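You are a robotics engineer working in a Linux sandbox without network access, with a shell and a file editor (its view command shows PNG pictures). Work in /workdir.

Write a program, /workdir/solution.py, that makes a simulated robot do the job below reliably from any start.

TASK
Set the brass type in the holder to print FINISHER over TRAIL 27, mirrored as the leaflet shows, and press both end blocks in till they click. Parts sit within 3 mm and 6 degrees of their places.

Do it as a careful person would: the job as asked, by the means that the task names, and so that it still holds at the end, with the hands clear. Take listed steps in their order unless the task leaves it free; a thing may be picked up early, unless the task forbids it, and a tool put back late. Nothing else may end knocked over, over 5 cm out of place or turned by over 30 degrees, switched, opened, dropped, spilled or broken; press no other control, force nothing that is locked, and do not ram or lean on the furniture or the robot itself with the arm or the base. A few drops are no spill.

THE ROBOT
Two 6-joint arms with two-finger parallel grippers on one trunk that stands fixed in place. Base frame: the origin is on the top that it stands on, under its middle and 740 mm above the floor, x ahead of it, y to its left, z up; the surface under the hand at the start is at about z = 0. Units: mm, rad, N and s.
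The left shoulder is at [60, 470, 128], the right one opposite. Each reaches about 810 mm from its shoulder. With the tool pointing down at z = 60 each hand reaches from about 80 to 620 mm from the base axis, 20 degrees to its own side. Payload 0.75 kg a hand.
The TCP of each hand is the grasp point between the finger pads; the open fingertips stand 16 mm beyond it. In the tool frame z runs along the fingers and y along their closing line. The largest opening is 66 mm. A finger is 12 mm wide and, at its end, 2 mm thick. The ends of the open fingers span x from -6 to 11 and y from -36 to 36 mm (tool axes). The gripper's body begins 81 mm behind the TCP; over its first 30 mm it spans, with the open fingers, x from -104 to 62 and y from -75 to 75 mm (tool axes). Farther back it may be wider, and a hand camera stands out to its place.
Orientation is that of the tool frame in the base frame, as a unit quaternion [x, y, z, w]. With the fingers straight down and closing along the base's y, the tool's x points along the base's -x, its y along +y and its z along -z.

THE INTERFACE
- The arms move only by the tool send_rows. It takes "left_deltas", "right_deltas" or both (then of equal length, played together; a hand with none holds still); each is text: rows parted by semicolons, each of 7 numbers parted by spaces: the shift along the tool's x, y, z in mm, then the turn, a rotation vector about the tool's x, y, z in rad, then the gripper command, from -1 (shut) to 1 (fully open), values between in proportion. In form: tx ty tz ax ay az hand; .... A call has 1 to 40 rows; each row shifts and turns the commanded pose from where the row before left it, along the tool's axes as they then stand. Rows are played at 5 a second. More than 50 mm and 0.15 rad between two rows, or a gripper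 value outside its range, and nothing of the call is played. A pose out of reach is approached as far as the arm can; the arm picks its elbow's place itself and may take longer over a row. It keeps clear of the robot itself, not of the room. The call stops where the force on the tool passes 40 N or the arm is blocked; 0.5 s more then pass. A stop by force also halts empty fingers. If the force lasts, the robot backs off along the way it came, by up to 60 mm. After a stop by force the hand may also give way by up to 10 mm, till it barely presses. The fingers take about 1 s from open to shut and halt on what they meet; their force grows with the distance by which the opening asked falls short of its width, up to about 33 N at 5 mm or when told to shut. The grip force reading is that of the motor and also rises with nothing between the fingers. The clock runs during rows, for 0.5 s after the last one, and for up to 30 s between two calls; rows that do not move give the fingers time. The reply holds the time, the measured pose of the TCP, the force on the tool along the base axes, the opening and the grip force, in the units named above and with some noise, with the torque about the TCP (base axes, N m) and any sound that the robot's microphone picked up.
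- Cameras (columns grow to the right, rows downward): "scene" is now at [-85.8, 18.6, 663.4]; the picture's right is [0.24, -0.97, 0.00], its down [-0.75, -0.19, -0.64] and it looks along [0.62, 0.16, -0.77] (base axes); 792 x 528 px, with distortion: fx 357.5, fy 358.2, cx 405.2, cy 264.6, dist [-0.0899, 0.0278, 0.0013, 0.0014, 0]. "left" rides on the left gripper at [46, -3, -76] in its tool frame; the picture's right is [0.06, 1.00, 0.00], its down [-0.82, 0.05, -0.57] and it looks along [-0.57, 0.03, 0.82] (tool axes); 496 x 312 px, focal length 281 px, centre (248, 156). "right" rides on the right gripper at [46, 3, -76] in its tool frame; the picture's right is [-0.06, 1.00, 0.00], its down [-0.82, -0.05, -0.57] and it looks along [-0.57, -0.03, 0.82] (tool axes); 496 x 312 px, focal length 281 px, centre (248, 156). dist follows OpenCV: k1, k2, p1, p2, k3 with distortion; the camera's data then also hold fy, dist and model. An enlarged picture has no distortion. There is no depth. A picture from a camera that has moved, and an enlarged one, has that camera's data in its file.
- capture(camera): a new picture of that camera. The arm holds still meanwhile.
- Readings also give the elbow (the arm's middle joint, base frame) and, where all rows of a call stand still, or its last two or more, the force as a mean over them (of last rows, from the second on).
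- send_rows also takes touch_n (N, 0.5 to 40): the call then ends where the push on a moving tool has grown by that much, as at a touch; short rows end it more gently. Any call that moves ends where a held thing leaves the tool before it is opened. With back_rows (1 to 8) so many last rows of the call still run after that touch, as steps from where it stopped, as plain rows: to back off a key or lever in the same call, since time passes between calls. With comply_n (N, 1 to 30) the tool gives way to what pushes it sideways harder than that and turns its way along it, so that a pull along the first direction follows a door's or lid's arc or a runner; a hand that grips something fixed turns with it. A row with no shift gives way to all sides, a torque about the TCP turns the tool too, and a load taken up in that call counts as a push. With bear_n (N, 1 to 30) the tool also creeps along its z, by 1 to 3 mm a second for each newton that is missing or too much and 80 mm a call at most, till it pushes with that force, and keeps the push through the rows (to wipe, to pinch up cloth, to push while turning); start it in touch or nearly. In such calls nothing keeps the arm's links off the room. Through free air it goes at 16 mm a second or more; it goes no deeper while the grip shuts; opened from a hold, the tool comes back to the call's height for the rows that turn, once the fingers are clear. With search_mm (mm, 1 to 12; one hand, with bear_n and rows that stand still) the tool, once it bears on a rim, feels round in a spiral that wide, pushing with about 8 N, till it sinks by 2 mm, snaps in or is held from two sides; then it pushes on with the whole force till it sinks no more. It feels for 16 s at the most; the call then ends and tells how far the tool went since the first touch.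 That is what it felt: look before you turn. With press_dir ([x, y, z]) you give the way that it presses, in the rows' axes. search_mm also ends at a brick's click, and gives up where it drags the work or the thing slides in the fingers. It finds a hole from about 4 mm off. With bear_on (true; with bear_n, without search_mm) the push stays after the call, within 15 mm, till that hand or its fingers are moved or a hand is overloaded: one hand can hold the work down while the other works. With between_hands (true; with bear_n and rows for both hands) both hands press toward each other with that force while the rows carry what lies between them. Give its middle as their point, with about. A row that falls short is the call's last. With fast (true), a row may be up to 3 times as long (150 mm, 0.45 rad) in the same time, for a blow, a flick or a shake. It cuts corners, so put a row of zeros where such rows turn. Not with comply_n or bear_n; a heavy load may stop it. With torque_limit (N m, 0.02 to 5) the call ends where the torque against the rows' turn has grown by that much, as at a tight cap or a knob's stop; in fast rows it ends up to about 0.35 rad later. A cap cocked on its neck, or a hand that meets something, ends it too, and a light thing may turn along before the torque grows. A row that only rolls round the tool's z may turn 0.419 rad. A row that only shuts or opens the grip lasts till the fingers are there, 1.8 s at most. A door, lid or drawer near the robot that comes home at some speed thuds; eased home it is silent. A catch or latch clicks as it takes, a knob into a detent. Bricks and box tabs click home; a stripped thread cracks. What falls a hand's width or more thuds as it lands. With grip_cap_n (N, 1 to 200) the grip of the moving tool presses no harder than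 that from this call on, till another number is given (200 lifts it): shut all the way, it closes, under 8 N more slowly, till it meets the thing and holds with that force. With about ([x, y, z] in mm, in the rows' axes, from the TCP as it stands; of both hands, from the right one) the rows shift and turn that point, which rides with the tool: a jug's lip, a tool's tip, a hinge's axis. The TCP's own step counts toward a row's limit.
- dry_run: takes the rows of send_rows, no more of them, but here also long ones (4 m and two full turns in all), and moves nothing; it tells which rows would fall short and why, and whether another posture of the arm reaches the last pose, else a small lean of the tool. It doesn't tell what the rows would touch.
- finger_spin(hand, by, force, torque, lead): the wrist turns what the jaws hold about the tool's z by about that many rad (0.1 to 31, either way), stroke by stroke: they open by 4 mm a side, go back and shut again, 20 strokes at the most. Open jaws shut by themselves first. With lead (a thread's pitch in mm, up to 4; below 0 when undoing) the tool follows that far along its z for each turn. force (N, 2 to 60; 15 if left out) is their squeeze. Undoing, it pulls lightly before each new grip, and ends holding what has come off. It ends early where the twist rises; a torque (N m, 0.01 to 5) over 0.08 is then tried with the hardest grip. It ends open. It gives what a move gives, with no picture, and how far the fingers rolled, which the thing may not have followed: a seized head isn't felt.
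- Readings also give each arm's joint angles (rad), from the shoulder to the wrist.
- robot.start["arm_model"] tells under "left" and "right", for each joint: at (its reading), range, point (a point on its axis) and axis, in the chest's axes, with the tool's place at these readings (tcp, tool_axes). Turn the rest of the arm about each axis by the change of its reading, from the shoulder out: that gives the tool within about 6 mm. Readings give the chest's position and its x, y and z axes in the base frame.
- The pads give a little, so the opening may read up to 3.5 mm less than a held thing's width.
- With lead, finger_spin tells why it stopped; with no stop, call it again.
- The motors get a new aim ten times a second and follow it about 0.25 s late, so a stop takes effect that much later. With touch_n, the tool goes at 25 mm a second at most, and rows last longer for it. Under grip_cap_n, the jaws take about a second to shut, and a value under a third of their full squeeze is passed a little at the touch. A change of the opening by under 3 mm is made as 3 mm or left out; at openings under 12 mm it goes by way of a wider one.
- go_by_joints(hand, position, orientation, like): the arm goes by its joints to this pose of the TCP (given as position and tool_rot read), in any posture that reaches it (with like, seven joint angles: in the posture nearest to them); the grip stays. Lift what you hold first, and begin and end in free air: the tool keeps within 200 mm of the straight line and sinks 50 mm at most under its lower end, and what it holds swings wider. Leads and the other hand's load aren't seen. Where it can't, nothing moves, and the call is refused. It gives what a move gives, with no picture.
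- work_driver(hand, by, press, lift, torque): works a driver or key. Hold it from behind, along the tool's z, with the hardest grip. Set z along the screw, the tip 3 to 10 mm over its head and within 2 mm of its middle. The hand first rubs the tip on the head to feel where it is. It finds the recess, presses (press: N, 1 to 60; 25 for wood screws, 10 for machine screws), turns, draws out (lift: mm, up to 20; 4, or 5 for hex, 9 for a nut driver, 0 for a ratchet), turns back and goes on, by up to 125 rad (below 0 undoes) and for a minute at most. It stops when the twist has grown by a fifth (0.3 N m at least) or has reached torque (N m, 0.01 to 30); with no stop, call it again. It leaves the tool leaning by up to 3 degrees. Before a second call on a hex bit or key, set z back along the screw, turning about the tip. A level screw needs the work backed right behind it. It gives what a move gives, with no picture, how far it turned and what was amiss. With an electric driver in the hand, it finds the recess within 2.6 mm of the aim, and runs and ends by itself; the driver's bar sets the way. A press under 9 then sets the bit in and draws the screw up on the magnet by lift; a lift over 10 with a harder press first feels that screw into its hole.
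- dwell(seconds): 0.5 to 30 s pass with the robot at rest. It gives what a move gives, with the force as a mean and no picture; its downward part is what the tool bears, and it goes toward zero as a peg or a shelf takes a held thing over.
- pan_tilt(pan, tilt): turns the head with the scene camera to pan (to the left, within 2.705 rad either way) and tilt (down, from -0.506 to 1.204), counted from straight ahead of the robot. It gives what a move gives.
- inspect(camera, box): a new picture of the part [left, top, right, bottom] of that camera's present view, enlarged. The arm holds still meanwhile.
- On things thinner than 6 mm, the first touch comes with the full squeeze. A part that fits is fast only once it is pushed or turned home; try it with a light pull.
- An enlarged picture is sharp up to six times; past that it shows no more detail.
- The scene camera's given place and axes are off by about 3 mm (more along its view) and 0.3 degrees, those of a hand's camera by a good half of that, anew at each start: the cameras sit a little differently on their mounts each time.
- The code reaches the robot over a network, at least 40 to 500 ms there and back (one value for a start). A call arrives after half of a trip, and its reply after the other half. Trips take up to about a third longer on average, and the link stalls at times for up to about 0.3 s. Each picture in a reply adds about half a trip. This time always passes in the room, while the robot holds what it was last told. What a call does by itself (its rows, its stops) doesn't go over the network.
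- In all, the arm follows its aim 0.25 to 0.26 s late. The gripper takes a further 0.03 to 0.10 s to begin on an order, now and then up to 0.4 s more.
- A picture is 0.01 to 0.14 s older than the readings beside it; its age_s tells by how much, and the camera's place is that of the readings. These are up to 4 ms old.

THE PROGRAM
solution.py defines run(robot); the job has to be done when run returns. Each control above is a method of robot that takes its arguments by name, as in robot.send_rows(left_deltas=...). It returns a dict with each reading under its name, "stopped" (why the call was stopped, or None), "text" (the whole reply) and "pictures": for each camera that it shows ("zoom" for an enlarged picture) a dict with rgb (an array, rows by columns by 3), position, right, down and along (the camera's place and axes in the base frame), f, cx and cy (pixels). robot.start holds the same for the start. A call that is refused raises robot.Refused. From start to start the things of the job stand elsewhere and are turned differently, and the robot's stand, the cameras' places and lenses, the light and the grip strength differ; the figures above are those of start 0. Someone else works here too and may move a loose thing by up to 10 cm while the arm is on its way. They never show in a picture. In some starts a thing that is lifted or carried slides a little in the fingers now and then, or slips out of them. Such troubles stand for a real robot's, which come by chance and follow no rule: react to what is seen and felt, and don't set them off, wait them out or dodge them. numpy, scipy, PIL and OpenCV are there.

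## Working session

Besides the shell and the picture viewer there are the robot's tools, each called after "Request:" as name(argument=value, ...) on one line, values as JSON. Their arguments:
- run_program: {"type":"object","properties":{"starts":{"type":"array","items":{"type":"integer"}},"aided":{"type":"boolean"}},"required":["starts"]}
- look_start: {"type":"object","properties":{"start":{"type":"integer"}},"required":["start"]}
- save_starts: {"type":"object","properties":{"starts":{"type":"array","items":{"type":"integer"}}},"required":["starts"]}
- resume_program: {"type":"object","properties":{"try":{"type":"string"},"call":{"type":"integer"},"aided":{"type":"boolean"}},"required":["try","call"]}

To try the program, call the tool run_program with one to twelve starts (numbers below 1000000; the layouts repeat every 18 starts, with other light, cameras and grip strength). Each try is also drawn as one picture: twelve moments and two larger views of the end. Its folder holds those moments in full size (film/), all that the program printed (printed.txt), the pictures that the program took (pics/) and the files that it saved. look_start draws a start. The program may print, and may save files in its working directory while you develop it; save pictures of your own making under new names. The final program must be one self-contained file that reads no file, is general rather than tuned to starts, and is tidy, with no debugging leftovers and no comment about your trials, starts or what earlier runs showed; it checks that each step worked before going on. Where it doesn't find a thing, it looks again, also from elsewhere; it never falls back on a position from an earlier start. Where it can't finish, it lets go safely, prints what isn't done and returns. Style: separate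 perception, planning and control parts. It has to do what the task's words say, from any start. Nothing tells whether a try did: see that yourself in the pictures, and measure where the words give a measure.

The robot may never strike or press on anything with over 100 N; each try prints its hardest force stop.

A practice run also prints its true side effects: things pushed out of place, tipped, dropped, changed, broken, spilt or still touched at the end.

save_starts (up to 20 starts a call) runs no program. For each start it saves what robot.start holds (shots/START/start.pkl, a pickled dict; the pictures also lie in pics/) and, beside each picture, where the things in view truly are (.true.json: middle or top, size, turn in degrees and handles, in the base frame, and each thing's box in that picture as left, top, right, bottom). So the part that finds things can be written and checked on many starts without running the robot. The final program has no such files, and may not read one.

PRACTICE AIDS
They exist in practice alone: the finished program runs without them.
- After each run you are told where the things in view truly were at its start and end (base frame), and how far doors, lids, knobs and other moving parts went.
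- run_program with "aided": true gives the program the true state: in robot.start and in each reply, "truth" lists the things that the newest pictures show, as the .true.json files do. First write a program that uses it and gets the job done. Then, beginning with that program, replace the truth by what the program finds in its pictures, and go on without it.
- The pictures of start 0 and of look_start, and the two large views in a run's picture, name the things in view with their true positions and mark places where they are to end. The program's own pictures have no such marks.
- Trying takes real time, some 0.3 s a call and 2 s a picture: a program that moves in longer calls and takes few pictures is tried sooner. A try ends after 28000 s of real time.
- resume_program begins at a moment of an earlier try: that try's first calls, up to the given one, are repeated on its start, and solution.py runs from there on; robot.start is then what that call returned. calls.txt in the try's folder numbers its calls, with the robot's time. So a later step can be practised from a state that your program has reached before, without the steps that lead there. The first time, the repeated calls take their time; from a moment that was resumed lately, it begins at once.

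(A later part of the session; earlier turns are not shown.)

```bash
cd /workdir && cat src/2_vision.py src/3_models.py
```

```text
# ======================================================================================
# Perception: pictures and the fitting of edge models
# ======================================================================================
# An edge model is an array with one row for each sample: its point, the edge's direction,
# the outward direction, a tone (RGB weights whose sum falls outward) and its slack in mm.

POINT, ALONG, OUTWARD, TONE, SLACK = slice(0, 3), slice(3, 6), slice(6, 9), slice(9, 12), 12
BRIGHT, DARK, ANY_CHANGE = (0.4, 0.6, 0.0), (-0.2, -0.6, -0.2), (0.0, 0.0, 0.0)
REDDISH, BLUISH, BRASSY, UNRED = (1.0, -1.0, 0.0), (-0.7, -0.4, 1.0), (0.6, 0.35, -1.15), (-1.0, 0.0, 0.5)


class View:
    """An undistorted picture with its camera's pose and a mask of what cannot be seen."""

    def __init__(self, picture):
        self.rgb = cv2.GaussianBlur(np.asarray(picture["rgb"], np.float32), (0, 0), 0.7)
        self.focal = float(picture["f"])
        self.centre = np.array([picture["cx"], picture["cy"]]) - 0.5
        axes = np.stack([picture["right"], picture["down"], picture["along"]], 1)
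        self.pose = self.given_pose = make_pose(picture["position"], turn_of(axes))
        self.gain = np.ones(3)
        self.size = np.array(self.rgb.shape[1::-1])
        self.hidden = np.zeros(self.rgb.shape[:2], np.uint8)

    @property
    def eye(self):
        return self.pose[:3, 3]

    def depth(self, points):
        return np.maximum((np.asarray(points) - self.eye) @ self.pose[:3, 2], 1.0)

    def project(self, points):
        across = (np.asarray(points) - self.eye) @ self.pose[:3, :2]
        return self.centre + self.focal * across / self.depth(points)[..., None]

    def on_level(self, pixels, height):
        """Where the rays through these pixels meet a level plane."""
        rays = (np.asarray(pixels) - self.centre) / self.focal @ self.pose[:3, :2].T + self.pose[:3, 2]
        return self.eye + rays * (height - self.eye[2]) / np.minimum(rays[..., 2:], -1e-3)

    def colours(self, pixels):
        """The colours at a two-dimensional array of pixels."""
        return cv2.remap(self.rgb, np.float32(pixels), None, cv2.INTER_LINEAR, borderMode=cv2.BORDER_REPLICATE)

    def tint(self, gain):
        """Scales the colour channels; what was overexposed stays white."""
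        self.gain = gain
        self.rgb = np.float32(np.where(self.rgb > 252, self.rgb, np.minimum(self.rgb * gain, 255)))

    def shows(self, pixels):
        inside = np.all((pixels > 2) & (pixels < self.size - 3), -1)
        index = np.clip(np.rint(pixels), 0, self.size - 1).astype(int)
        return inside & (self.hidden[index[..., 1], index[..., 0]] == 0)

    def paint(self, mask, points, margin=0):
        """Marks the outline of these points in a mask, widened by a margin in pixels."""
        if self.depth(points).max() <= 1:
            return
        pixels = np.int32(np.clip(np.rint(self.project(points)), -20000, 20000))
        polygon = cv2.convexHull(pixels)
        cv2.fillPoly(mask, [polygon], 1)
        if margin:
            cv2.polylines(mask, [polygon], True, 1, 2 * int(np.ceil(margin)) + 1)

    def plane_pixels(self, pose, half_x, half_y, per_mm):
        """The pixels that show a patch of a pose's xy plane, as rows along y and columns along x."""
        x, y = (np.arange(-round(half * per_mm), round(half * per_mm) + 1) / per_mm for half in (half_x, half_y))
        x, y = np.meshgrid(x, y)
        return self.project(apply(pose, np.stack([x, y, 0 * x], -1)))


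def take_view(robot, camera):
    height, width = np.shape(robot.start["pictures"][camera]["rgb"])[:2]
    return View(robot.inspect(camera=camera, box=[0, 0, width, height])["pictures"]["zoom"])


def take_close_view(robot, camera, wide, point, zoom):
    """An enlarged view of a point, with the corrections of the whole view that was taken from the same place."""
    half = wide.size / zoom / 2
    middle = np.clip(wide.project(point), half, wide.size - half)
    box = [int(edge) for edge in np.r_[middle - half, middle + half]]
    view = View(robot.inspect(camera=camera, box=box)["pictures"]["zoom"])
    view.pose = wide.pose @ inverse(wide.given_pose) @ view.given_pose
    view.tint(wide.gain)
    return view


def edge_rows(start, end, outward, tone, spacing, slack):
    count = max(1, round(norm(end - start) / spacing))
    points = start + np.outer((np.arange(count) + 0.75) / (count + 0.5), end - start)
    return np.hstack([points, np.tile(np.r_[unit(end - start), outward, tone, slack], (count, 1))])


def loop_edges(pose, loop, height, tone, spacing, slack=0.1):
    """The edges of an anticlockwise loop that lies flat at a height in a pose's frame."""
    points = apply(pose, np.c_[loop, np.full(len(loop), height)])
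    return np.vstack([edge_rows(a, b, unit(np.cross(b - a, pose[:3, 2])), tone, spacing, slack)
                      for a, b in zip(points, np.roll(points, -1, 0))])


def outline_edges(eye, corners, tone, spacing, slack=0.15, radius=0.0):
    """The outline, seen from eye, of the convex body round these corners, rounded off outward by radius."""
    middle = corners.mean(0)
    rays = corners - eye
    first, second = np.triu_indices(len(corners), 1)
    normals = unit(np.cross(rays[first], rays[second]))
    normals *= -np.sign(normals @ (middle - eye))[:, None]
    outermost = ((normals @ rays.T).max(1) < 1e-6) & (norm(normals) > 0.5)
    return np.vstack([edge_rows(corners[i] + radius * n, corners[j] + radius * n, n, tone, spacing, slack)
                      for i, j, n in zip(first[outermost], second[outermost], normals[outermost])])


def moved(edges, pose):
    result = edges.copy()
    result[:, POINT] = apply(pose, edges[:, POINT])
    for part in (ALONG, OUTWARD):
        result[:, part] = edges[:, part] @ pose[:3, :3].T
    return result


def rectangle(half_x, half_y):
    return np.array([(-half_x, -half_y), (half_x, -half_y), (half_x, half_y), (-half_x, half_y)])


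def edge_pixels(view, edges):
    """The pixel of each sample and the outward normal there."""
    pixels = view.project(edges[:, POINT])
    along = view.project(edges[:, POINT] + 0.1 * edges[:, ALONG]) - pixels
    outward = view.project(edges[:, POINT] + 0.1 * edges[:, OUTWARD]) - pixels
    normals = unit(along[:, ::-1] * (1, -1))
    return pixels, normals * np.sign((normals * outward).sum(1))[:, None]


def tone_fall(edges, inner, outer):
    tones = edges[:, None, TONE]
    return np.where(tones.any(-1), ((inner - outer) * tones).sum(-1), norm(inner - outer))


def edge_contrast(view, edges, pixels, normals, gap):
    """How much the tone falls, as a share of the brightness, across pixels (samples by trials)."""
    inner, outer = (view.colours(pixels + side * gap * normals[:, None]) for side in (-1, 1))
    return tone_fall(edges, inner, outer) / (np.maximum(inner, outer).max(-1) + 15) * view.shows(pixels)


def match_edges(view, edges, reach):
    """Seeks each visible sample's edge within reach (mm). Gives samples, normals, matched pixels, found."""
    pixels, normals = edge_pixels(view, edges)
    seen = view.shows(pixels)
    edges, pixels, normals = edges[seen], pixels[seen], normals[seen]
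    if not len(edges):
        return edges, normals, pixels, np.zeros(0, bool)
    limit = np.clip(reach * view.focal / view.depth(edges[:, POINT]), 2.0, 60.0)
    steps = np.arange(-np.ceil(limit.max()) - 2, np.ceil(limit.max()) + 3)
    line = pixels[:, None] + steps[:, None] * normals[:, None]
    colours = view.colours(line)
    fall = tone_fall(edges, colours[:, :-2], colours[:, 2:])
    before, here, after = fall[:, :-2], fall[:, 1:-1], fall[:, 2:]
    share = steps[2:-2] / limit[:, None]
    peak = ((here >= before) & (here > after) & (abs(share) <= 1) & view.shows(line[:, 2:-2])
            & (here > 2.0 + 0.03 * colours[:, 2:-2].max(-1)))
    best = np.arange(len(edges)), np.argmax(peak * here * (1 - 0.5 * share ** 2), 1)
    bend = np.minimum(before[best] - 2 * here[best] + after[best], -1e-6)
    offset = steps[2:-2][best[1]] + np.clip(0.5 * (before[best] - after[best]) / bend, -1, 1)
    return edges, normals, pixels + offset[:, None] * normals, peak[best]


@dataclass
class Fit:
    """A fitted pose, its offset from the guess with covariance, and how many samples show and agree."""
    pose: np.ndarray
    offset: np.ndarray
    covariance: np.ndarray
    seen: int
    support: float

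    @property
    def score(self):
        return self.seen * (self.support - 0.4)


def fit_model(view, model, guess, prior, reaches, frame=None, start=None):
    """Moves a model's pose from a guess until its edges meet the picture's.

    model(pose) gives the edges. The prior (six deviations or a covariance) bounds the shift
    and the turn in the axes of frame, which is the guess itself unless given. The search
    begins at the guess, or at start.
    """
    frame = guess if frame is None else frame
    prior = np.diag(np.maximum(prior, 1e-5) ** 2) if np.ndim(prior) == 1 else prior
    stiffness = information = np.linalg.inv(prior)
    offset, agree = np.zeros(6), np.zeros(0, bool)
    if start is not None:
        offset = difference(inverse(frame) @ start @ inverse(guess) @ frame, np.eye(4))

    def motion():
        return frame @ make_pose(offset[:3], offset[3:]) @ inverse(frame)

    for reach in reaches:
        edges, normals, targets, found = match_edges(view, model(motion() @ guess), reach)
        if found.sum() < 6:
            agree = np.zeros(len(edges), bool)
            break
        anchors = apply(inverse(motion()), edges[:, POINT])
        for tolerance in (0.6 * reach, 0.35 * reach, 0.2 * reach, 0.2 * reach):
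            points = apply(motion(), anchors)
            pixels, scale = view.project(points), view.focal / view.depth(points)
            miss = ((targets - pixels) * normals).sum(1) / scale
            noise = np.hypot(0.3 / scale, edges[:, SLACK])
            slant = ((pixels - view.centre) * normals).sum(1) / view.focal
            pull = np.c_[normals, -slant] @ view.pose[:3, :3].T @ frame[:3, :3]
            jacobian = np.hstack([pull, np.cross(apply(inverse(frame), points) - offset[:3], pull)])
            weight = found / (2.5 * noise) ** 2 / (1 + miss ** 2 / (tolerance ** 2 + 4 * noise ** 2)) ** 2
            information = stiffness + jacobian.T @ (weight[:, None] * jacobian)
            offset = offset + np.linalg.solve(information, jacobian.T @ (weight * miss) - stiffness @ offset)
            agree = found & (abs(miss) < 0.2 + 2 * noise)
    return Fit(motion() @ guess, offset, np.linalg.inv(information), len(agree), agree.sum() / max(len(agree), 1))


def search_model(view, model, poses, reach, step):
    """Slides a model over the picture, up to reach (mm), in each pose.

    Gives (score, pose, shift in pixels) for each pose, the best first.
    """
    results = []
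    for pose in poses:
        edges = model(pose)
        pixels, normals = edge_pixels(view, edges)
        scale = view.focal / np.median(view.depth(edges[:, POINT]))
        line = np.arange(-round(reach / step), round(reach / step) + 1) * step * scale
        shifts = grid(line, line)
        contrast = edge_contrast(view, edges, pixels[:, None] + shifts, normals, max(0.8 * step * scale, 1.5))
        scores = np.clip(contrast / 0.2, -0.5, 1).mean(0)
        results.append((scores.max(), pose, shifts[scores.argmax()]))
    return sorted(results, key=lambda result: -result[0])


def slid(view, pose, shift, height):
    """The pose moved on its level so that its point at this height shifts so many pixels."""
    point = pose[:3, 3] + height * UP
    return make_pose(view.on_level(view.project(point) + shift, point[2]) - point) @ pose


# ======================================================================================
# Perception: how each thing looks
# ======================================================================================

LIKENESS = 0.88


def rounded_outline(eye, pose, half, top, radius, tone, spacing, slack):
    core = box_corners(half[0] - radius, half[1] - radius, radius, top - radius)
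    return outline_edges(eye, apply(pose, core), tone, spacing, slack, radius)


def holder_edges(eye, pose):
    plate = rounded_outline(eye, pose, PLATE_HALF, PLATE_TOP, 1.5, DARK, 3, 0.2)
    plate[apply(inverse(pose), plate[:, POINT])[:, 2] < PLATE_TOP / 2, SLACK] = 1.5
    parts = [plate, loop_edges(pose, rectangle(*BED_HALF), BED_TOP, BRIGHT, 3, 0.3),
             loop_edges(pose, rectangle(*LABEL_HALF) + LABEL_MIDDLE, PLATE_TOP, BRIGHT, 2)]
    half = (RAIL_END - CHANNEL_HALF[0]) / 2
    stop = np.vstack([box_corners(half, CHANNEL_HALF[1], RAIL_TOP - 1.4, RAIL_TOP - 1.3),
                      box_corners(half - 1.3, CHANNEL_HALF[1], RAIL_TOP - 0.1, RAIL_TOP)])
    for y in CHANNEL_Y:
        parts.append(outline_edges(eye, apply(pose, stop + (RAIL_END - half, y, 0)), REDDISH, 2, 0.3))
    return np.vstack(parts)


def tray_edges(eye, pose):
    return rounded_outline(eye, pose, TRAY_HALF, TRAY_RIM, 2.0, REDDISH, 6, 0.8)


@functools.lru_cache(None)
def glyph_edges(name):
    return np.vstack([loop_edges(np.eye(4), loop, TYPE_HEIGHT, BRIGHT, 1.5) for loop in GLYPHS[name]])


@functools.lru_cache(None)
def glyph_picture(name, per_mm):
    """The glyph's face as View.plane_pixels(pose, 7, 9, per_mm) shows it."""
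    size = np.array([14 * per_mm + 1, 18 * per_mm + 1])
    fine = np.zeros(8 * size[::-1], np.uint8)
    cv2.fillPoly(fine, [np.int32(np.rint(8 * per_mm * loop + 4 * size - 0.5)) for loop in GLYPHS[name]], 255)
    return cv2.GaussianBlur(cv2.resize(np.float32(fine), size, interpolation=cv2.INTER_AREA), (0, 0), 0.4 * per_mm)


def block_edges(eye, pose):
    top = loop_edges(pose, rectangle(BLOCK_HALF[0] - 0.5, BLOCK_HALF[1]), BLOCK_HEIGHT - 0.3, ANY_CHANGE, 0.7, 0.25)
    facing = top[:, OUTWARD] @ unit(eye - top[0, POINT]) > 0.2
    return np.vstack([outline_edges(eye, apply(pose, BLOCK_SHAPE), BLUISH, 1.0, 0.1), top[facing]])


def piece_edges(eye, name, pose):
    if name == BLOCK:
        return block_edges(eye, pose)
    eye = apply(inverse(pose), eye)
    half = np.array([TYPE_WIDTH, TYPE_DEPTH]) / 2
    body = outline_edges(eye, TYPE_SHAPE, BRASSY, 1.5, 0.3)
    sight = unit(eye - TYPE_SHOULDER * UP)
    if name is None or sight[2] < 0.3:
        return moved(body, pose)
    body = body[body[:, POINT][:, 2] < TYPE_SHOULDER - 0.1]
    face = loop_edges(np.eye(4), rectangle(*half - 0.15), TYPE_SHOULDER, UNRED, 1.2, 0.15)
    if name == BLANK:
        return moved(np.vstack([body, face]), pose)
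    # A wall of the relief that faces the camera may look like the glyph or like its dark ground.
    glyph = glyph_edges(name).copy()
    wall = np.maximum(glyph[:, OUTWARD] @ sight, 0)
    glyph[wall > 0, 2] = (TYPE_SHOULDER + TYPE_HEIGHT) / 2
    glyph[:, SLACK] += 1.2 * wall
    return moved(np.vstack([body, face[face[:, OUTWARD] @ sight > 0.15], glyph]), pose)


def glyph_likeness(view, name, pose, reach=0):
    """The correlation of the picture with this glyph on a piece within reach of this pose."""
    patch = view.colours(view.plane_pixels(pose @ make_pose(UP * TYPE_HEIGHT), 7 + reach, 9 + reach, 3))[..., 1].copy()
    return float(cv2.matchTemplate(patch, glyph_picture(name, 3), cv2.TM_CCOEFF_NORMED).max())


def fit_resting(view, name, guess, height_doubt=0.0):
    """Fits a piece that may shift and turn on what it rests on."""
    return fit_model(view, lambda pose: piece_edges(view.eye, name, pose), guess,
                     [5, 5, height_doubt, 0, 0, 0.2], (1.6, 1.2, 0.8), make_pose(Piece(name, guess).middle))


def read_glyph(view, foot, reach, names=tuple(GLYPHS)):
    """Reads the upright type that stands within reach of this point. Gives its likeness and the piece."""
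    trials = []
    for yaw in np.arange(0, 360, 10) * DEG:
        pose = level_pose(foot, yaw)
        patch = view.colours(view.plane_pixels(raised(pose, TYPE_HEIGHT), 7 + reach, 9 + reach, 2))[..., 1].copy()
        for name in names:
            _, score, _, at = cv2.minMaxLoc(cv2.matchTemplate(patch, glyph_picture(name, 2), cv2.TM_CCOEFF_NORMED))
            trials.append((score, name, pose @ make_pose((at[0] / 2 - reach, at[1] / 2 - reach, 0))))
    trials.sort(key=lambda trial: -trial[0])
    pieces = [Piece(name, fit_resting(view, name, pose).pose) for _, name, pose in trials[:8]]
    return max(((glyph_likeness(view, piece.name, piece.pose), piece) for piece in pieces), key=lambda pair: pair[0])


def confirm(view, piece, reach=3.0, height_doubt=0.0):
    """The piece as this view shows it, if it still stands within reach of where it is thought to be."""
    poses = [level_pose(piece.middle, turn * DEG) @ make_pose(-piece.middle) @ piece.pose for turn in (-6, 0, 6)]
    _, pose, shift = search_model(view, lambda pose: piece_edges(view.eye, piece.name, pose), poses, reach, 0.8)[0]
    fit = fit_resting(view, piece.name, slid(view, pose, shift, 18), height_doubt)
    between_rails = piece.pose[2, 3] > BED_TOP - 4
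    there = fit.support > (0.45 if between_rails else 0.6) and fit.seen > 20
    if piece.name in GLYPHS:
        there = glyph_likeness(view, piece.name, fit.pose) > (min(0.7, 1.5 - fit.support) if there else LIKENESS)
    return Piece(piece.name, fit.pose) if there else None


def confirm_in_line(view, piece):
    """Like confirm, for a piece whose sides are hidden by the rails and by its neighbours."""
    if piece.name in GLYPHS:
        return confirm(view, piece, 5) or (piece if glyph_likeness(view, piece.name, piece.pose, 2) > 0.72 else None)
    top = view.plane_pixels(piece.pose @ make_pose(UP * piece.size), *piece.size[:2] / 2 - 2.5, 1)
    red, _, blue = np.moveaxis(view.colours(top), -1, 0)
    reddest = 0.8 * blue if piece.name == BLOCK else 0.6 * np.median(view.rgb[..., 1])
    return piece if np.mean(red < reddest) > 0.9 else None


def finger_outline(side, opening):
    """A finger's outline as its hand's camera sees it, in the frame of the fingertips."""
    return np.array([(15.9, 24.7, -53.0), (4.92, 1.93, 0), (4.92, 0, 0), (-4.92, 0, 0), (-31.5, 7.35, -75.0)]) \
        * (1, side, 1) + (0, side * opening / 2, 0)


def finger_edges(pose, opening):
    parts = []
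    for side in (-1, 1):
        points = apply(pose, finger_outline(side, opening))
        inward = -side * pose[:3, 1]
        parts += [edge_rows(points[1], points[1] + 0.65 * (points[0] - points[1]), pose[:3, 0], DARK, 1.5, 0.1),
                  edge_rows(points[2], points[3], inward, DARK, 1.3, 0.1),
                  edge_rows(points[3], points[4], inward, DARK, 2.0, 0.1)]
    return np.vstack(parts)


def hide_fingers(view, tips, opening):
    for side in (-1, 1):
        root = np.array([(-5, 45, -75.0), (22, 45, -66.0), (23.5, 5, -62.0)]) * (1, side, 1) + (0, side * opening / 2, 0)
        outline = finger_outline(side, opening)
        view.paint(view.hidden, apply(tips, outline), 0.008 * view.focal)
        view.paint(view.hidden, apply(tips, np.vstack([root, outline[-1]])), 0.008 * view.focal)
```

```bash
cd /workdir && cat src/4_survey.py src/5_hand.py
```

```text
# ======================================================================================
# Perception: the table through the head camera
# ======================================================================================

TABLE_TINT = np.array([0.89, 1.0, 0.86])


def blobs(view, mask, height, least, most):
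    """The middles, on a level plane, of a mask's patches whose area (square mm) lies in a range."""
    _, _, stats, middles = cv2.connectedComponentsWithStats(np.uint8(mask))
    points = view.on_level(middles[1:], height)
    areas = stats[1:, cv2.CC_STAT_AREA] * (view.depth(points) / view.focal) ** 2
    return points[(areas > least) & (areas < most)]


def is_brass(rgb):
    red, green, blue = np.moveaxis(rgb + 3, -1, 0)
    return (blue < 0.38 * red) & (green > 0.42 * red) & (green > 1.5 * blue)


def is_red(rgb):
    red, green, blue = np.moveaxis(rgb + 3, -1, 0)
    return (red > 1.7 * green) & (green < 1.4 * blue)


def is_blue(rgb):
    red, green, blue = np.moveaxis(rgb + 3, -1, 0)
    return (blue > 1.45 * red) & (blue > 1.15 * green)


def is_warm(rgb):
    red, green, blue = np.moveaxis(rgb + 3, -1, 0)
    return (red > 1.06 * green) & (green > 1.25 * blue)


def is_table(rgb):
    red, green, blue = np.moveaxis(rgb + 3, -1, 0)
    return (green > 1.03 * red) & (green > 1.06 * blue)


def table_colours(view):
    """The colours of the spots of the table top that a view shows."""
    spots = view.project(grid(np.arange(80, 500, 15.0), np.arange(-450, 450, 15.0), [0.0]))
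    return view.colours(np.vstack([spots[view.shows(spots)], view.centre])[None])[0] + 1


def balance_colours(view):
    """Takes the colour cast out of a whole view, going by the table top."""
    colours = table_colours(view)
    view.tint(np.clip(TABLE_TINT / np.median(colours / colours[:, 1:2], 0), 0.8, 1.2))


def holder_guesses(view):
    """The holder's likely poses, from pairs of red stops, the best first."""
    fits = []
    for far, near in itertools.permutations(blobs(view, is_red(view.rgb), RAIL_TOP, 30, 500), 2):
        if abs(norm(far - near) - 2 * CHANNEL_Y[0]) < 8:
            stops = level_pose((far + near) / 2 * (1, 1, 0), np.arctan2(*(far - near)[1::-1]) - np.pi / 2)
            fits.append(fit_model(view, lambda pose: holder_edges(view.eye, pose), stops @ make_pose((-74, 0, 0)),
                                  [10, 10, 0, 0, 0, 0.15], (10, 6, 4)))
    return [fit.pose for fit in sorted(fits, key=lambda fit: -fit.support) if fit.support > 0.45]


def find_leaflet(view, holder):
    """The pose of the leaflet's middle, from the nearest long edge of the largest pale patch."""
    red, green, blue = np.moveaxis(view.rgb, -1, 0)
    brightness = np.median(table_colours(view)[:, 1])
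    pale = (red > 0.97 * green) & (red < 1.2 * green) & (blue > 0.75 * green) & (green > 0.75 * brightness)
    pale = cv2.morphologyEx(np.uint8(pale), cv2.MORPH_OPEN, np.ones((3, 3)))
    pale = cv2.morphologyEx(pale, cv2.MORPH_CLOSE, np.ones((7, 7)))
    outlines = cv2.findContours(pale, cv2.RETR_EXTERNAL, cv2.CHAIN_APPROX_SIMPLE)[0]
    feet = []
    for outline in sorted(outlines, key=cv2.contourArea)[-3:]:
        corners = view.on_level(cv2.approxPolyDP(cv2.convexHull(outline), 4, True)[:, 0], 0)
        feet += [(a, b) for a, b in zip(corners, np.roll(corners, 1, 0)) if 1.4 < norm(a - b) / LEAFLET_HALF[0] < 2.3]
    if not feet:
        return None
    a, b = min(feet, key=lambda foot: norm(sum(foot) / 2 - holder[:3, 3]))
    along = (a - b) * np.sign(np.cross(a - b, a - holder[:3, 3])[2])
    foot = level_pose((a + b) / 2, np.arctan2(along[1], along[0]))
    return foot @ make_pose(turn=(LEAFLET_SLOPE, 0, 0)) @ make_pose((0, LEAFLET_HALF[1], 0))


def find_tray(view):
    """The pose of the tray that fills the middle of a close view."""
    count, labels, stats, _ = cv2.connectedComponentsWithStats(np.uint8(is_warm(view.rgb)))
    if count < 2:
        return None
    pixels = np.argwhere(labels == 1 + stats[1:, cv2.CC_STAT_AREA].argmax())[::7, ::-1]
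    (x, y), _, angle = cv2.minAreaRect(np.float32(view.on_level(pixels, TRAY_FLOOR)[:, :2]))
    fit = max((fit_model(view, lambda pose: tray_edges(view.eye, pose), level_pose((x, y, 0), (angle + turn) * DEG),
                         [10, 10, 0, 0, 0, 0.1], (10, 6, 3, 2)) for turn in (0, 90)), key=lambda fit: fit.support)
    return fit.pose if fit.support > 0.6 else None


def find_plain(view, name, foot, reach):
    """Fits an upright blank or end block that stands within reach of this point."""
    poses = [level_pose(foot, yaw) for yaw in np.arange(0, 180, 10) * DEG]
    found = search_model(view, lambda pose: piece_edges(view.eye, name, pose), poses, reach, 1.0)
    return max((fit_resting(view, name, slid(view, pose, shift, 15) @ level_pose((0, 0, 0), turn))
                for _, pose, shift in found[:4] for turn in (0, np.pi / 2)), key=lambda fit: fit.support)


def identify_brass(view, table, point):
    """The upright piece of type whose sides show as a patch of brass at this point."""
    foot = point + 7 * unit((point - view.eye) * (1, 1, 0))
    foot[2] = table.ground(foot)
    likeness, piece = read_glyph(view, foot, 9)
    if likeness < LIKENESS:
        fit = find_plain(view, BLANK, foot, 9)
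        piece = Piece(BLANK, fit.pose)
        if fit.support < 0.7 or max(glyph_likeness(view, name, pose) for name in GLYPHS
                                    for pose in (fit.pose, fit.pose @ HALF_TURN)) > 0.6:
            return None
    return piece.facing_like(table.holder)


def identify_blue(view, table, point):
    """The end block that shows as a blue patch at this point."""
    fit = find_plain(view, BLOCK, np.r_[point[:2], table.ground(point)], 9)
    return Piece(BLOCK, fit.pose) if fit.support > 0.6 else None


def unexplained(view, table, mask, margin=1.5):
    """The part of a mask that shows neither a known piece nor the leaflet."""
    known = np.zeros_like(view.hidden)
    for piece in table.pieces:
        view.paint(known, piece.corners, margin * view.focal / view.depth(piece.middle))
    if table.leaflet is not None:
        view.paint(known, apply(table.leaflet, box_corners(*LEAFLET_HALF, 0, 1)))
    return mask & (known == 0)


def within_work_area(points):
    return points[(norm(points[:, :2]) > 65) & (points[:, 0] > -50) & (points[:, 0] < 660) & (abs(points[:, 1]) < 750)]


def find_strays(view, table, margin=1.5):
    strays = []
    for colour, name in ((is_brass, None), (is_blue, BLOCK)):
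        mask = cv2.erode(np.uint8(unexplained(view, table, colour(view.rgb), margin)), None)
        for point in within_work_area(blobs(view, mask, 14, 25, 2500)):
            on_bed = view.on_level(view.project(point), BED_TOP + 12)
            strays.append(Stray(name, on_bed if table.ground(on_bed) == BED_TOP else point, []))
    return strays


class Surveyor:
    """Maps the table with the head camera, whose mounting error it takes from the holder."""

    def __init__(self, robot):
        self.robot = robot
        self.correction = np.eye(4)
        self.wide = self.holder = self.leaflet = None

    def look_wide(self):
        self.wide = take_view(self.robot, "scene")
        self.wide.pose = self.correction @ self.wide.given_pose
        balance_colours(self.wide)
        return self.wide

    def look_at(self, point, zoom=4):
        return take_close_view(self.robot, "scene", self.wide, point, zoom)

    def find_holder(self):
        """Finds the holder, which is screwed down, turning the head if need be."""
        for pan in (None, 0.3, 0.8, -0.3):
            if pan is not None:
                self.robot.pan_tilt(pan=pan, tilt=0.9)
            for guess in holder_guesses(self.look_wide())[:3]:
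                view = self.look_at(guess[:3, 3])
                fit = fit_model(view, lambda pose: holder_edges(view.eye, pose), guess,
                                [10, 10, 10, 0.006, 0.006, 0.1], (6, 3, 1.5, 1))
                if fit.support > 0.6:
                    self.holder = level_pose(fit.pose[:3, 3] * (1, 1, 0), yaw_of(fit.pose))
                    self.correction = self.holder @ inverse(fit.pose)
                    return
        raise Setback("the holder is not in sight")

    @staticmethod
    def gather(view, table, earlier):
        """Adds what a close view shows to the table.

        At the first look all pieces stand upright. Later, one that has left its place may lie
        anyhow, so it is noted as a stray, to be examined from all sides.
        """
        def is_new(piece):
            return (piece is not None and view.shows(view.project(piece.corners)).all()
                    and all(norm(piece.middle - other.middle) > 10 for other in table.pieces))

        if earlier is None:
            found = ((identify_blue if stray.name == BLOCK else identify_brass)(view, table, stray.point)
                     for stray in find_strays(view, table))
        else:
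            found = (confirm(view, old) for old in earlier.loose if old.upright and is_new(old))
        for piece in filter(is_new, found):
            table.loose.append(piece)

    @staticmethod
    def read_lines(view, table, filled):
        """Checks so many slots of each line as have been filled.

        Only a line's open end can be disturbed, so what is hidden before the last piece that shows is still there.
        """
        for line, text in enumerate(LINES):
            due = [Piece(name, table.slot(line, index)) for index, name in enumerate((text + BLOCK)[:filled[line]])]
            seen = [confirm_in_line(view, piece) for piece in due]
            while due and not (seen[-1] and seen[-1].is_in(due[-1].pose)):
                table.loose += filter(None, [seen.pop()])
                due.pop()
            table.lines[line].extend(found or piece for found, piece in zip(seen, due))

    def survey(self, earlier, filled):
        """A new map of the table."""
        if self.holder is None:
            self.find_holder()
        wide = self.look_wide()
        if (leaflet := find_leaflet(wide, self.holder)) is not None:
            self.leaflet = leaflet
        table = Table(self.holder, self.leaflet)
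        spots = grid(np.arange(80, 500, 20.0), np.arange(-300, 500, 20.0), [0.0])
        around = wide.project(spots[:, None] + grid([-35, 0, 35], [-35, 0, 35], [0]))
        table.bare = spots[(is_table(wide.colours(around)) & wide.shows(around)).all(1)]

        views = [self.look_at(apply(self.holder, BED_TOP * UP), 6)]
        self.read_lines(views[0], table, filled)
        for point in within_work_area(blobs(wide, is_warm(wide.rgb), TRAY_FLOOR, 12000, 50000)):
            view = self.look_at(point)
            if (tray := find_tray(view)) is not None:
                table.trays.append(tray)
                views.append(view)
            else:
                table.cartons.append(make_pose(wide.on_level(wide.project(point), CARTON_HALF[2])))
        for view in views:
            self.gather(view, table, earlier)
        for point in within_work_area(blobs(wide, unexplained(wide, table, ~is_table(wide.rgb)), 12, 150, 2500)):
            views.append(self.look_at(point, 6))
            self.gather(views[-1], table, earlier)
        for view in views[::-1]:
            for stray in find_strays(view, table):
                if all(norm(stray.point - other.point) > 15 for other in table.strays if other.name == stray.name):
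                    table.strays.append(Stray(stray.name, stray.point, [view]))
        return table


# ======================================================================================
# Perception: where a hand truly is, and what it holds
# ======================================================================================
# A hand's pose is that of its "tips": the point between the fingers' ends, with the tool's axes.

JOINTS = [0, 1, 3, 4, 5, 6]
CRANK = 0.195  # the elbow's reading with the arm straight
TIPS_IN_TOOL = make_pose((3.0, 0.0, 16.0))
CAMERA_IN_TIPS = {"left": make_pose((43.2, -2.5, -92.1), (-0.4894, -0.4622, 1.4596)),
                  "right": make_pose((43.2, 2.5, -92.1), (-0.4689, -0.4977, 1.5749))}


class Chain:
    """An arm's links as its motors read them."""

    def __init__(self, start, side):
        model = start["arm_model"][side]
        chest = make_pose(start["chest position"], turn_of(np.transpose(start["chest axes"])))
        self.zero, self.limits = np.array(model["at"])[JOINTS], np.array(model["range"])[JOINTS]
        self.points = apply(chest, np.array(model["point"])[JOINTS])
        self.axes = unit(np.array(model["axis"])[JOINTS]) @ chest[:3, :3].T
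        self.tool = chest @ make_pose(model["tcp"], turn_of(np.transpose(model["tool_axes"])))
        self.shoulder = self.points[1]

    def forward(self, angles):
        """The tool's pose and its Jacobian."""
        motion, points, axes = np.eye(4), [], []
        for point, axis, angle in zip(self.points, self.axes, angles - self.zero):
            points.append(apply(motion, point))
            axes.append(motion[:3, :3] @ axis)
            step = make_pose(turn=axis * angle)
            step[:3, 3] = point - step[:3, :3] @ point
            motion = motion @ step
        pose = motion @ self.tool
        return pose, np.vstack([np.cross(axes, pose[:3, 3] - points).T, np.transpose(axes)])

    def guess(self, tool):
        """Rough joint angles for a pose of the tool, with the elbow up and the wrist bent down."""
        wrist = apply(tool @ inverse(self.tool), self.points[4]) - self.shoulder
        span = norm(self.points[2] - self.points[1]) + norm(self.points[4] - self.points[2])
        half_bend, rise = np.arccos(min(norm(wrist) / span, 0.99)), np.arcsin(unit(wrist)[2])
        swing = np.arctan2(wrist[1], wrist[0]) * self.axes[0, 2]
        angles = np.array([swing, np.pi / 2 - CRANK - rise - half_bend, CRANK + 2 * half_bend, 0, 1.3, 0])
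        for _ in range(6):
            pose, jacobian = self.forward(angles)
            angles[3:5] += np.linalg.lstsq(jacobian[3:, 3:], np.cross(pose[:3, 2], tool[:3, 2]), rcond=0.05)[0][:2]
        angles[5] = yaw_of(inverse(pose) @ tool) * (jacobian[3:, 5] @ pose[:3, 2])
        return angles

    def loads(self, angles):
        """How long a lever the hand's weight has on each joint, as a share of a usual reach."""
        return abs(self.forward(angles)[1][2]) / 400


class Hand:
    """The true pose of a hand for given joint readings: a Kalman filter over the arm's errors.

    The errors are those of the joints' zeros, their sag, the tool's mount, the arm's foot,
    and a local one that fades as the hand moves on.
    """
    ZEROS, SAG, TOOL, FOOT, LOCAL = (slice(start, start + 6) for start in range(0, 30, 6))
    DOUBT = np.r_[0.01, 0.015, 0.015, 0.03, 0.03, 0.07, 0, 0.015, 0.015, 0, 0.02, 0, [4] * 3, [0.02] * 3,
                  5, 5, 1, 0.003, 0.003, 0.005, [0.8] * 3, [0.005] * 3]

    def __init__(self, start, side):
        self.side, self.chain = side, Chain(start, side)
        self.errors = np.zeros(len(self.DOUBT))
        self.covariance = np.diag(self.DOUBT ** 2)
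        self.mount = CAMERA_IN_TIPS[side]
        self.failed_grips = []

    def forward(self, angles):
        """The pose of the tips, and how it changes with each error; the first six columns are the Jacobian."""
        loads = self.chain.loads(angles)
        tool, jacobian = self.chain.forward(angles + self.errors[self.ZEROS] + loads * self.errors[self.SAG])
        foot, mount, local = (make_pose(*self.errors[part].reshape(2, 3)) for part in (self.FOOT, self.TOOL, self.LOCAL))
        tips = tool @ TIPS_IN_TOOL @ mount
        jacobian[:3] += np.cross(jacobian[3:].T, tips[:3, 3] - tool[:3, 3]).T
        tips = foot @ tips
        tips[:3, :3] = local[:3, :3] @ tips[:3, :3]
        tips[:3, 3] += local[:3, 3]
        by_foot = np.eye(6)
        by_foot[:3, 3:] = np.cross(np.eye(3), tips[:3, 3]).T
        return tips, np.hstack([jacobian, jacobian * loads, np.kron(np.eye(2), tips[:3, :3]), by_foot, np.eye(6)])

    def solve(self, goal, angles=None):
        """The joint readings that put the tips at a goal, or None if it is out of reach."""
        margin = 0.03 if angles is None else -0.02
        if angles is None:
            angles = self.chain.guess(goal @ inverse(TIPS_IN_TOOL))
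        for _ in range(25):
            tips, jacobian = self.forward(angles)
            step = np.linalg.lstsq(jacobian[:, :6], difference(goal, tips), rcond=None)[0]
            angles = angles + step / max(1.0, abs(step).max() / 0.4)
            if abs(step).max() < 1e-4:
                angles[5] = (angles[5] + np.pi) % (2 * np.pi) - np.pi
                return angles if self.room(angles).min() > margin else None
        return None

    def room(self, angles):
        """How far each joint is from its nearer limit."""
        return np.minimum(angles - self.chain.limits[:, 0], self.chain.limits[:, 1] - angles)

    def fade(self, distance):
        kept = np.ones(len(self.DOUBT))
        kept[self.LOCAL] = np.exp(-distance / 150)
        self.errors = self.errors * kept
        self.covariance = self.covariance * np.outer(kept, kept) + np.diag((1 - kept ** 2) * self.DOUBT ** 2)

    def calibrate_mount(self, view, opening):
        """Finds the camera's place on the hand from the outline of the open fingers."""
        view.pose = self.mount
        fit = fit_model(view, lambda pose: finger_edges(pose, opening), np.eye(4), [3] * 3 + [0.003] * 3,
                        (6, 3, 1.5, 0.8))
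        if fit.support > 0.6:
            self.mount = inverse(fit.pose) @ self.mount
        return fit.support > 0.6

    def locate(self, view, angles, table, ignored=None):
        """Corrects the errors, and the view's pose, by the known things in view. Tells whether they matched."""
        tips, slopes = self.forward(angles)
        prior = slopes @ self.covariance @ slopes.T
        fit = fit_landmarks(view, landmark_edges(view, table, tips[:3, 3], ignored), tips[:3, 3], prior)
        if fit.seen < 40 or fit.support < 0.65:
            return False
        gain = self.covariance @ slopes.T @ np.linalg.inv(prior)
        seen = inverse(fit.pose) @ tips
        for _ in range(2):
            self.errors = self.errors + gain @ difference(seen, self.forward(angles)[0])
        self.covariance = self.covariance - gain @ (prior - fit.covariance) @ gain.T
        view.pose = seen @ self.mount
        return True


def landmark_edges(view, table, place, ignored):
    """The edges of holder, trays and glyphs near a place, but for those behind a piece."""
    def distance(points):
        return norm(points[..., :2] - place[:2])

    edges = np.vstack([holder_edges(view.eye, table.holder)] + [tray_edges(view.eye, tray) for tray in table.trays])
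    edges = edges[distance(edges[:, POINT]) < 240]
    edges[:, SLACK] = np.hypot(edges[:, SLACK], 0.003 * distance(edges[:, POINT]))
    covered = np.zeros_like(view.hidden)
    for piece in table.pieces:
        if distance(piece.middle) < 240:
            view.paint(covered, piece.corners, 3)
    pixels = np.int32(np.clip(view.project(edges[:, POINT]), 0, view.size - 1))
    glyphs = [moved(glyph_edges(piece.name), piece.pose) for piece in table.pieces
              if piece.name in GLYPHS and piece.upright and piece is not ignored and distance(piece.middle) < 100]
    for glyph in glyphs:
        glyph[:, SLACK] = 0.4
    return np.vstack([edges[covered[pixels[:, 1], pixels[:, 0]] == 0]] + [glyph[::2] for glyph in glyphs])


def fit_landmarks(view, edges, place, prior):
    """Fits the motion, about a place, that takes the landmarks to where the view shows them."""
    frame = make_pose(place)
    doubt = np.sqrt(np.diag(prior))

    def fitted(start):
        fit = fit_model(view, lambda pose: moved(edges, pose), np.eye(4), prior, (4, 2.5, 1.5, 1), frame, start)
        return fit.support * min(fit.seen, 150), fit

    fits = [fitted(None)]
    if len(edges) > 40 and (fits[0][1].support < 0.8 or doubt[:3].max() > 3):
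        heights, yaws = (step * np.arange(-round(2 * doubt[axis] / step), round(2 * doubt[axis] / step) + 1)
                         for axis, step in ((2, 7.0), (5, 2.5 * DEG)))
        poses = [frame @ level_pose(UP * height, yaw) @ inverse(frame) for height in heights for yaw in yaws]
        reach = np.clip(3 * doubt[:2].max(), 8, 24)
        middle = view.on_level(view.centre, 15)
        for _, pose, shift in search_model(view, lambda pose: moved(edges[::2], pose), poses, reach, reach / 10)[:3]:
            fits.append(fitted(make_pose(view.on_level(view.centre + shift, 15) - middle) @ pose))
    return max(fits, key=lambda pair: pair[0])[1]


def fit_held(view, name, tips, seat):
    """The pose, in the frame of the tips, of the piece that was last held in this seat; None if it is gone."""
    def model(pose):
        return piece_edges(view.eye, name, pose)

    def fitted(guess, doubt):
        return fit_model(view, model, guess, [doubt, 0.5, doubt, 0.005, 0.04 * doubt, 0.005], (1.5, 1.0, 0.8), tips)

    def merit(fit):
        change = difference(fit.pose @ make_pose(UP * 16), tips @ seat @ make_pose(UP * 16))
        return fit.score - 2 * min(norm(change[:3]), 4) - 0.5 * norm(change[3:]) / DEG

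    fits = [fitted(tips @ seat, 0.1), fitted(tips @ seat, 3)]
    if fits[0].support < 0.75 or fits[1].support > fits[0].support + 0.1:
        poses = [tips @ make_pose((x, 0, z), (0, pitch * DEG, 0)) @ seat
                 for x, z, pitch in grid((-6, -3, 0, 3, 6), (-3, 0, 3, 6), (-30, -20, -10, 0, 10, 20, 30))]
        fits += [fitted(slid(view, pose, shift, 15), 3) for _, pose, shift in search_model(view, model, poses, 1.6, 0.8)[:8]]
    fit = max(fits, key=merit)
    return inverse(tips) @ fit.pose if fit.support > 0.5 and fit.seen > 20 else None
```

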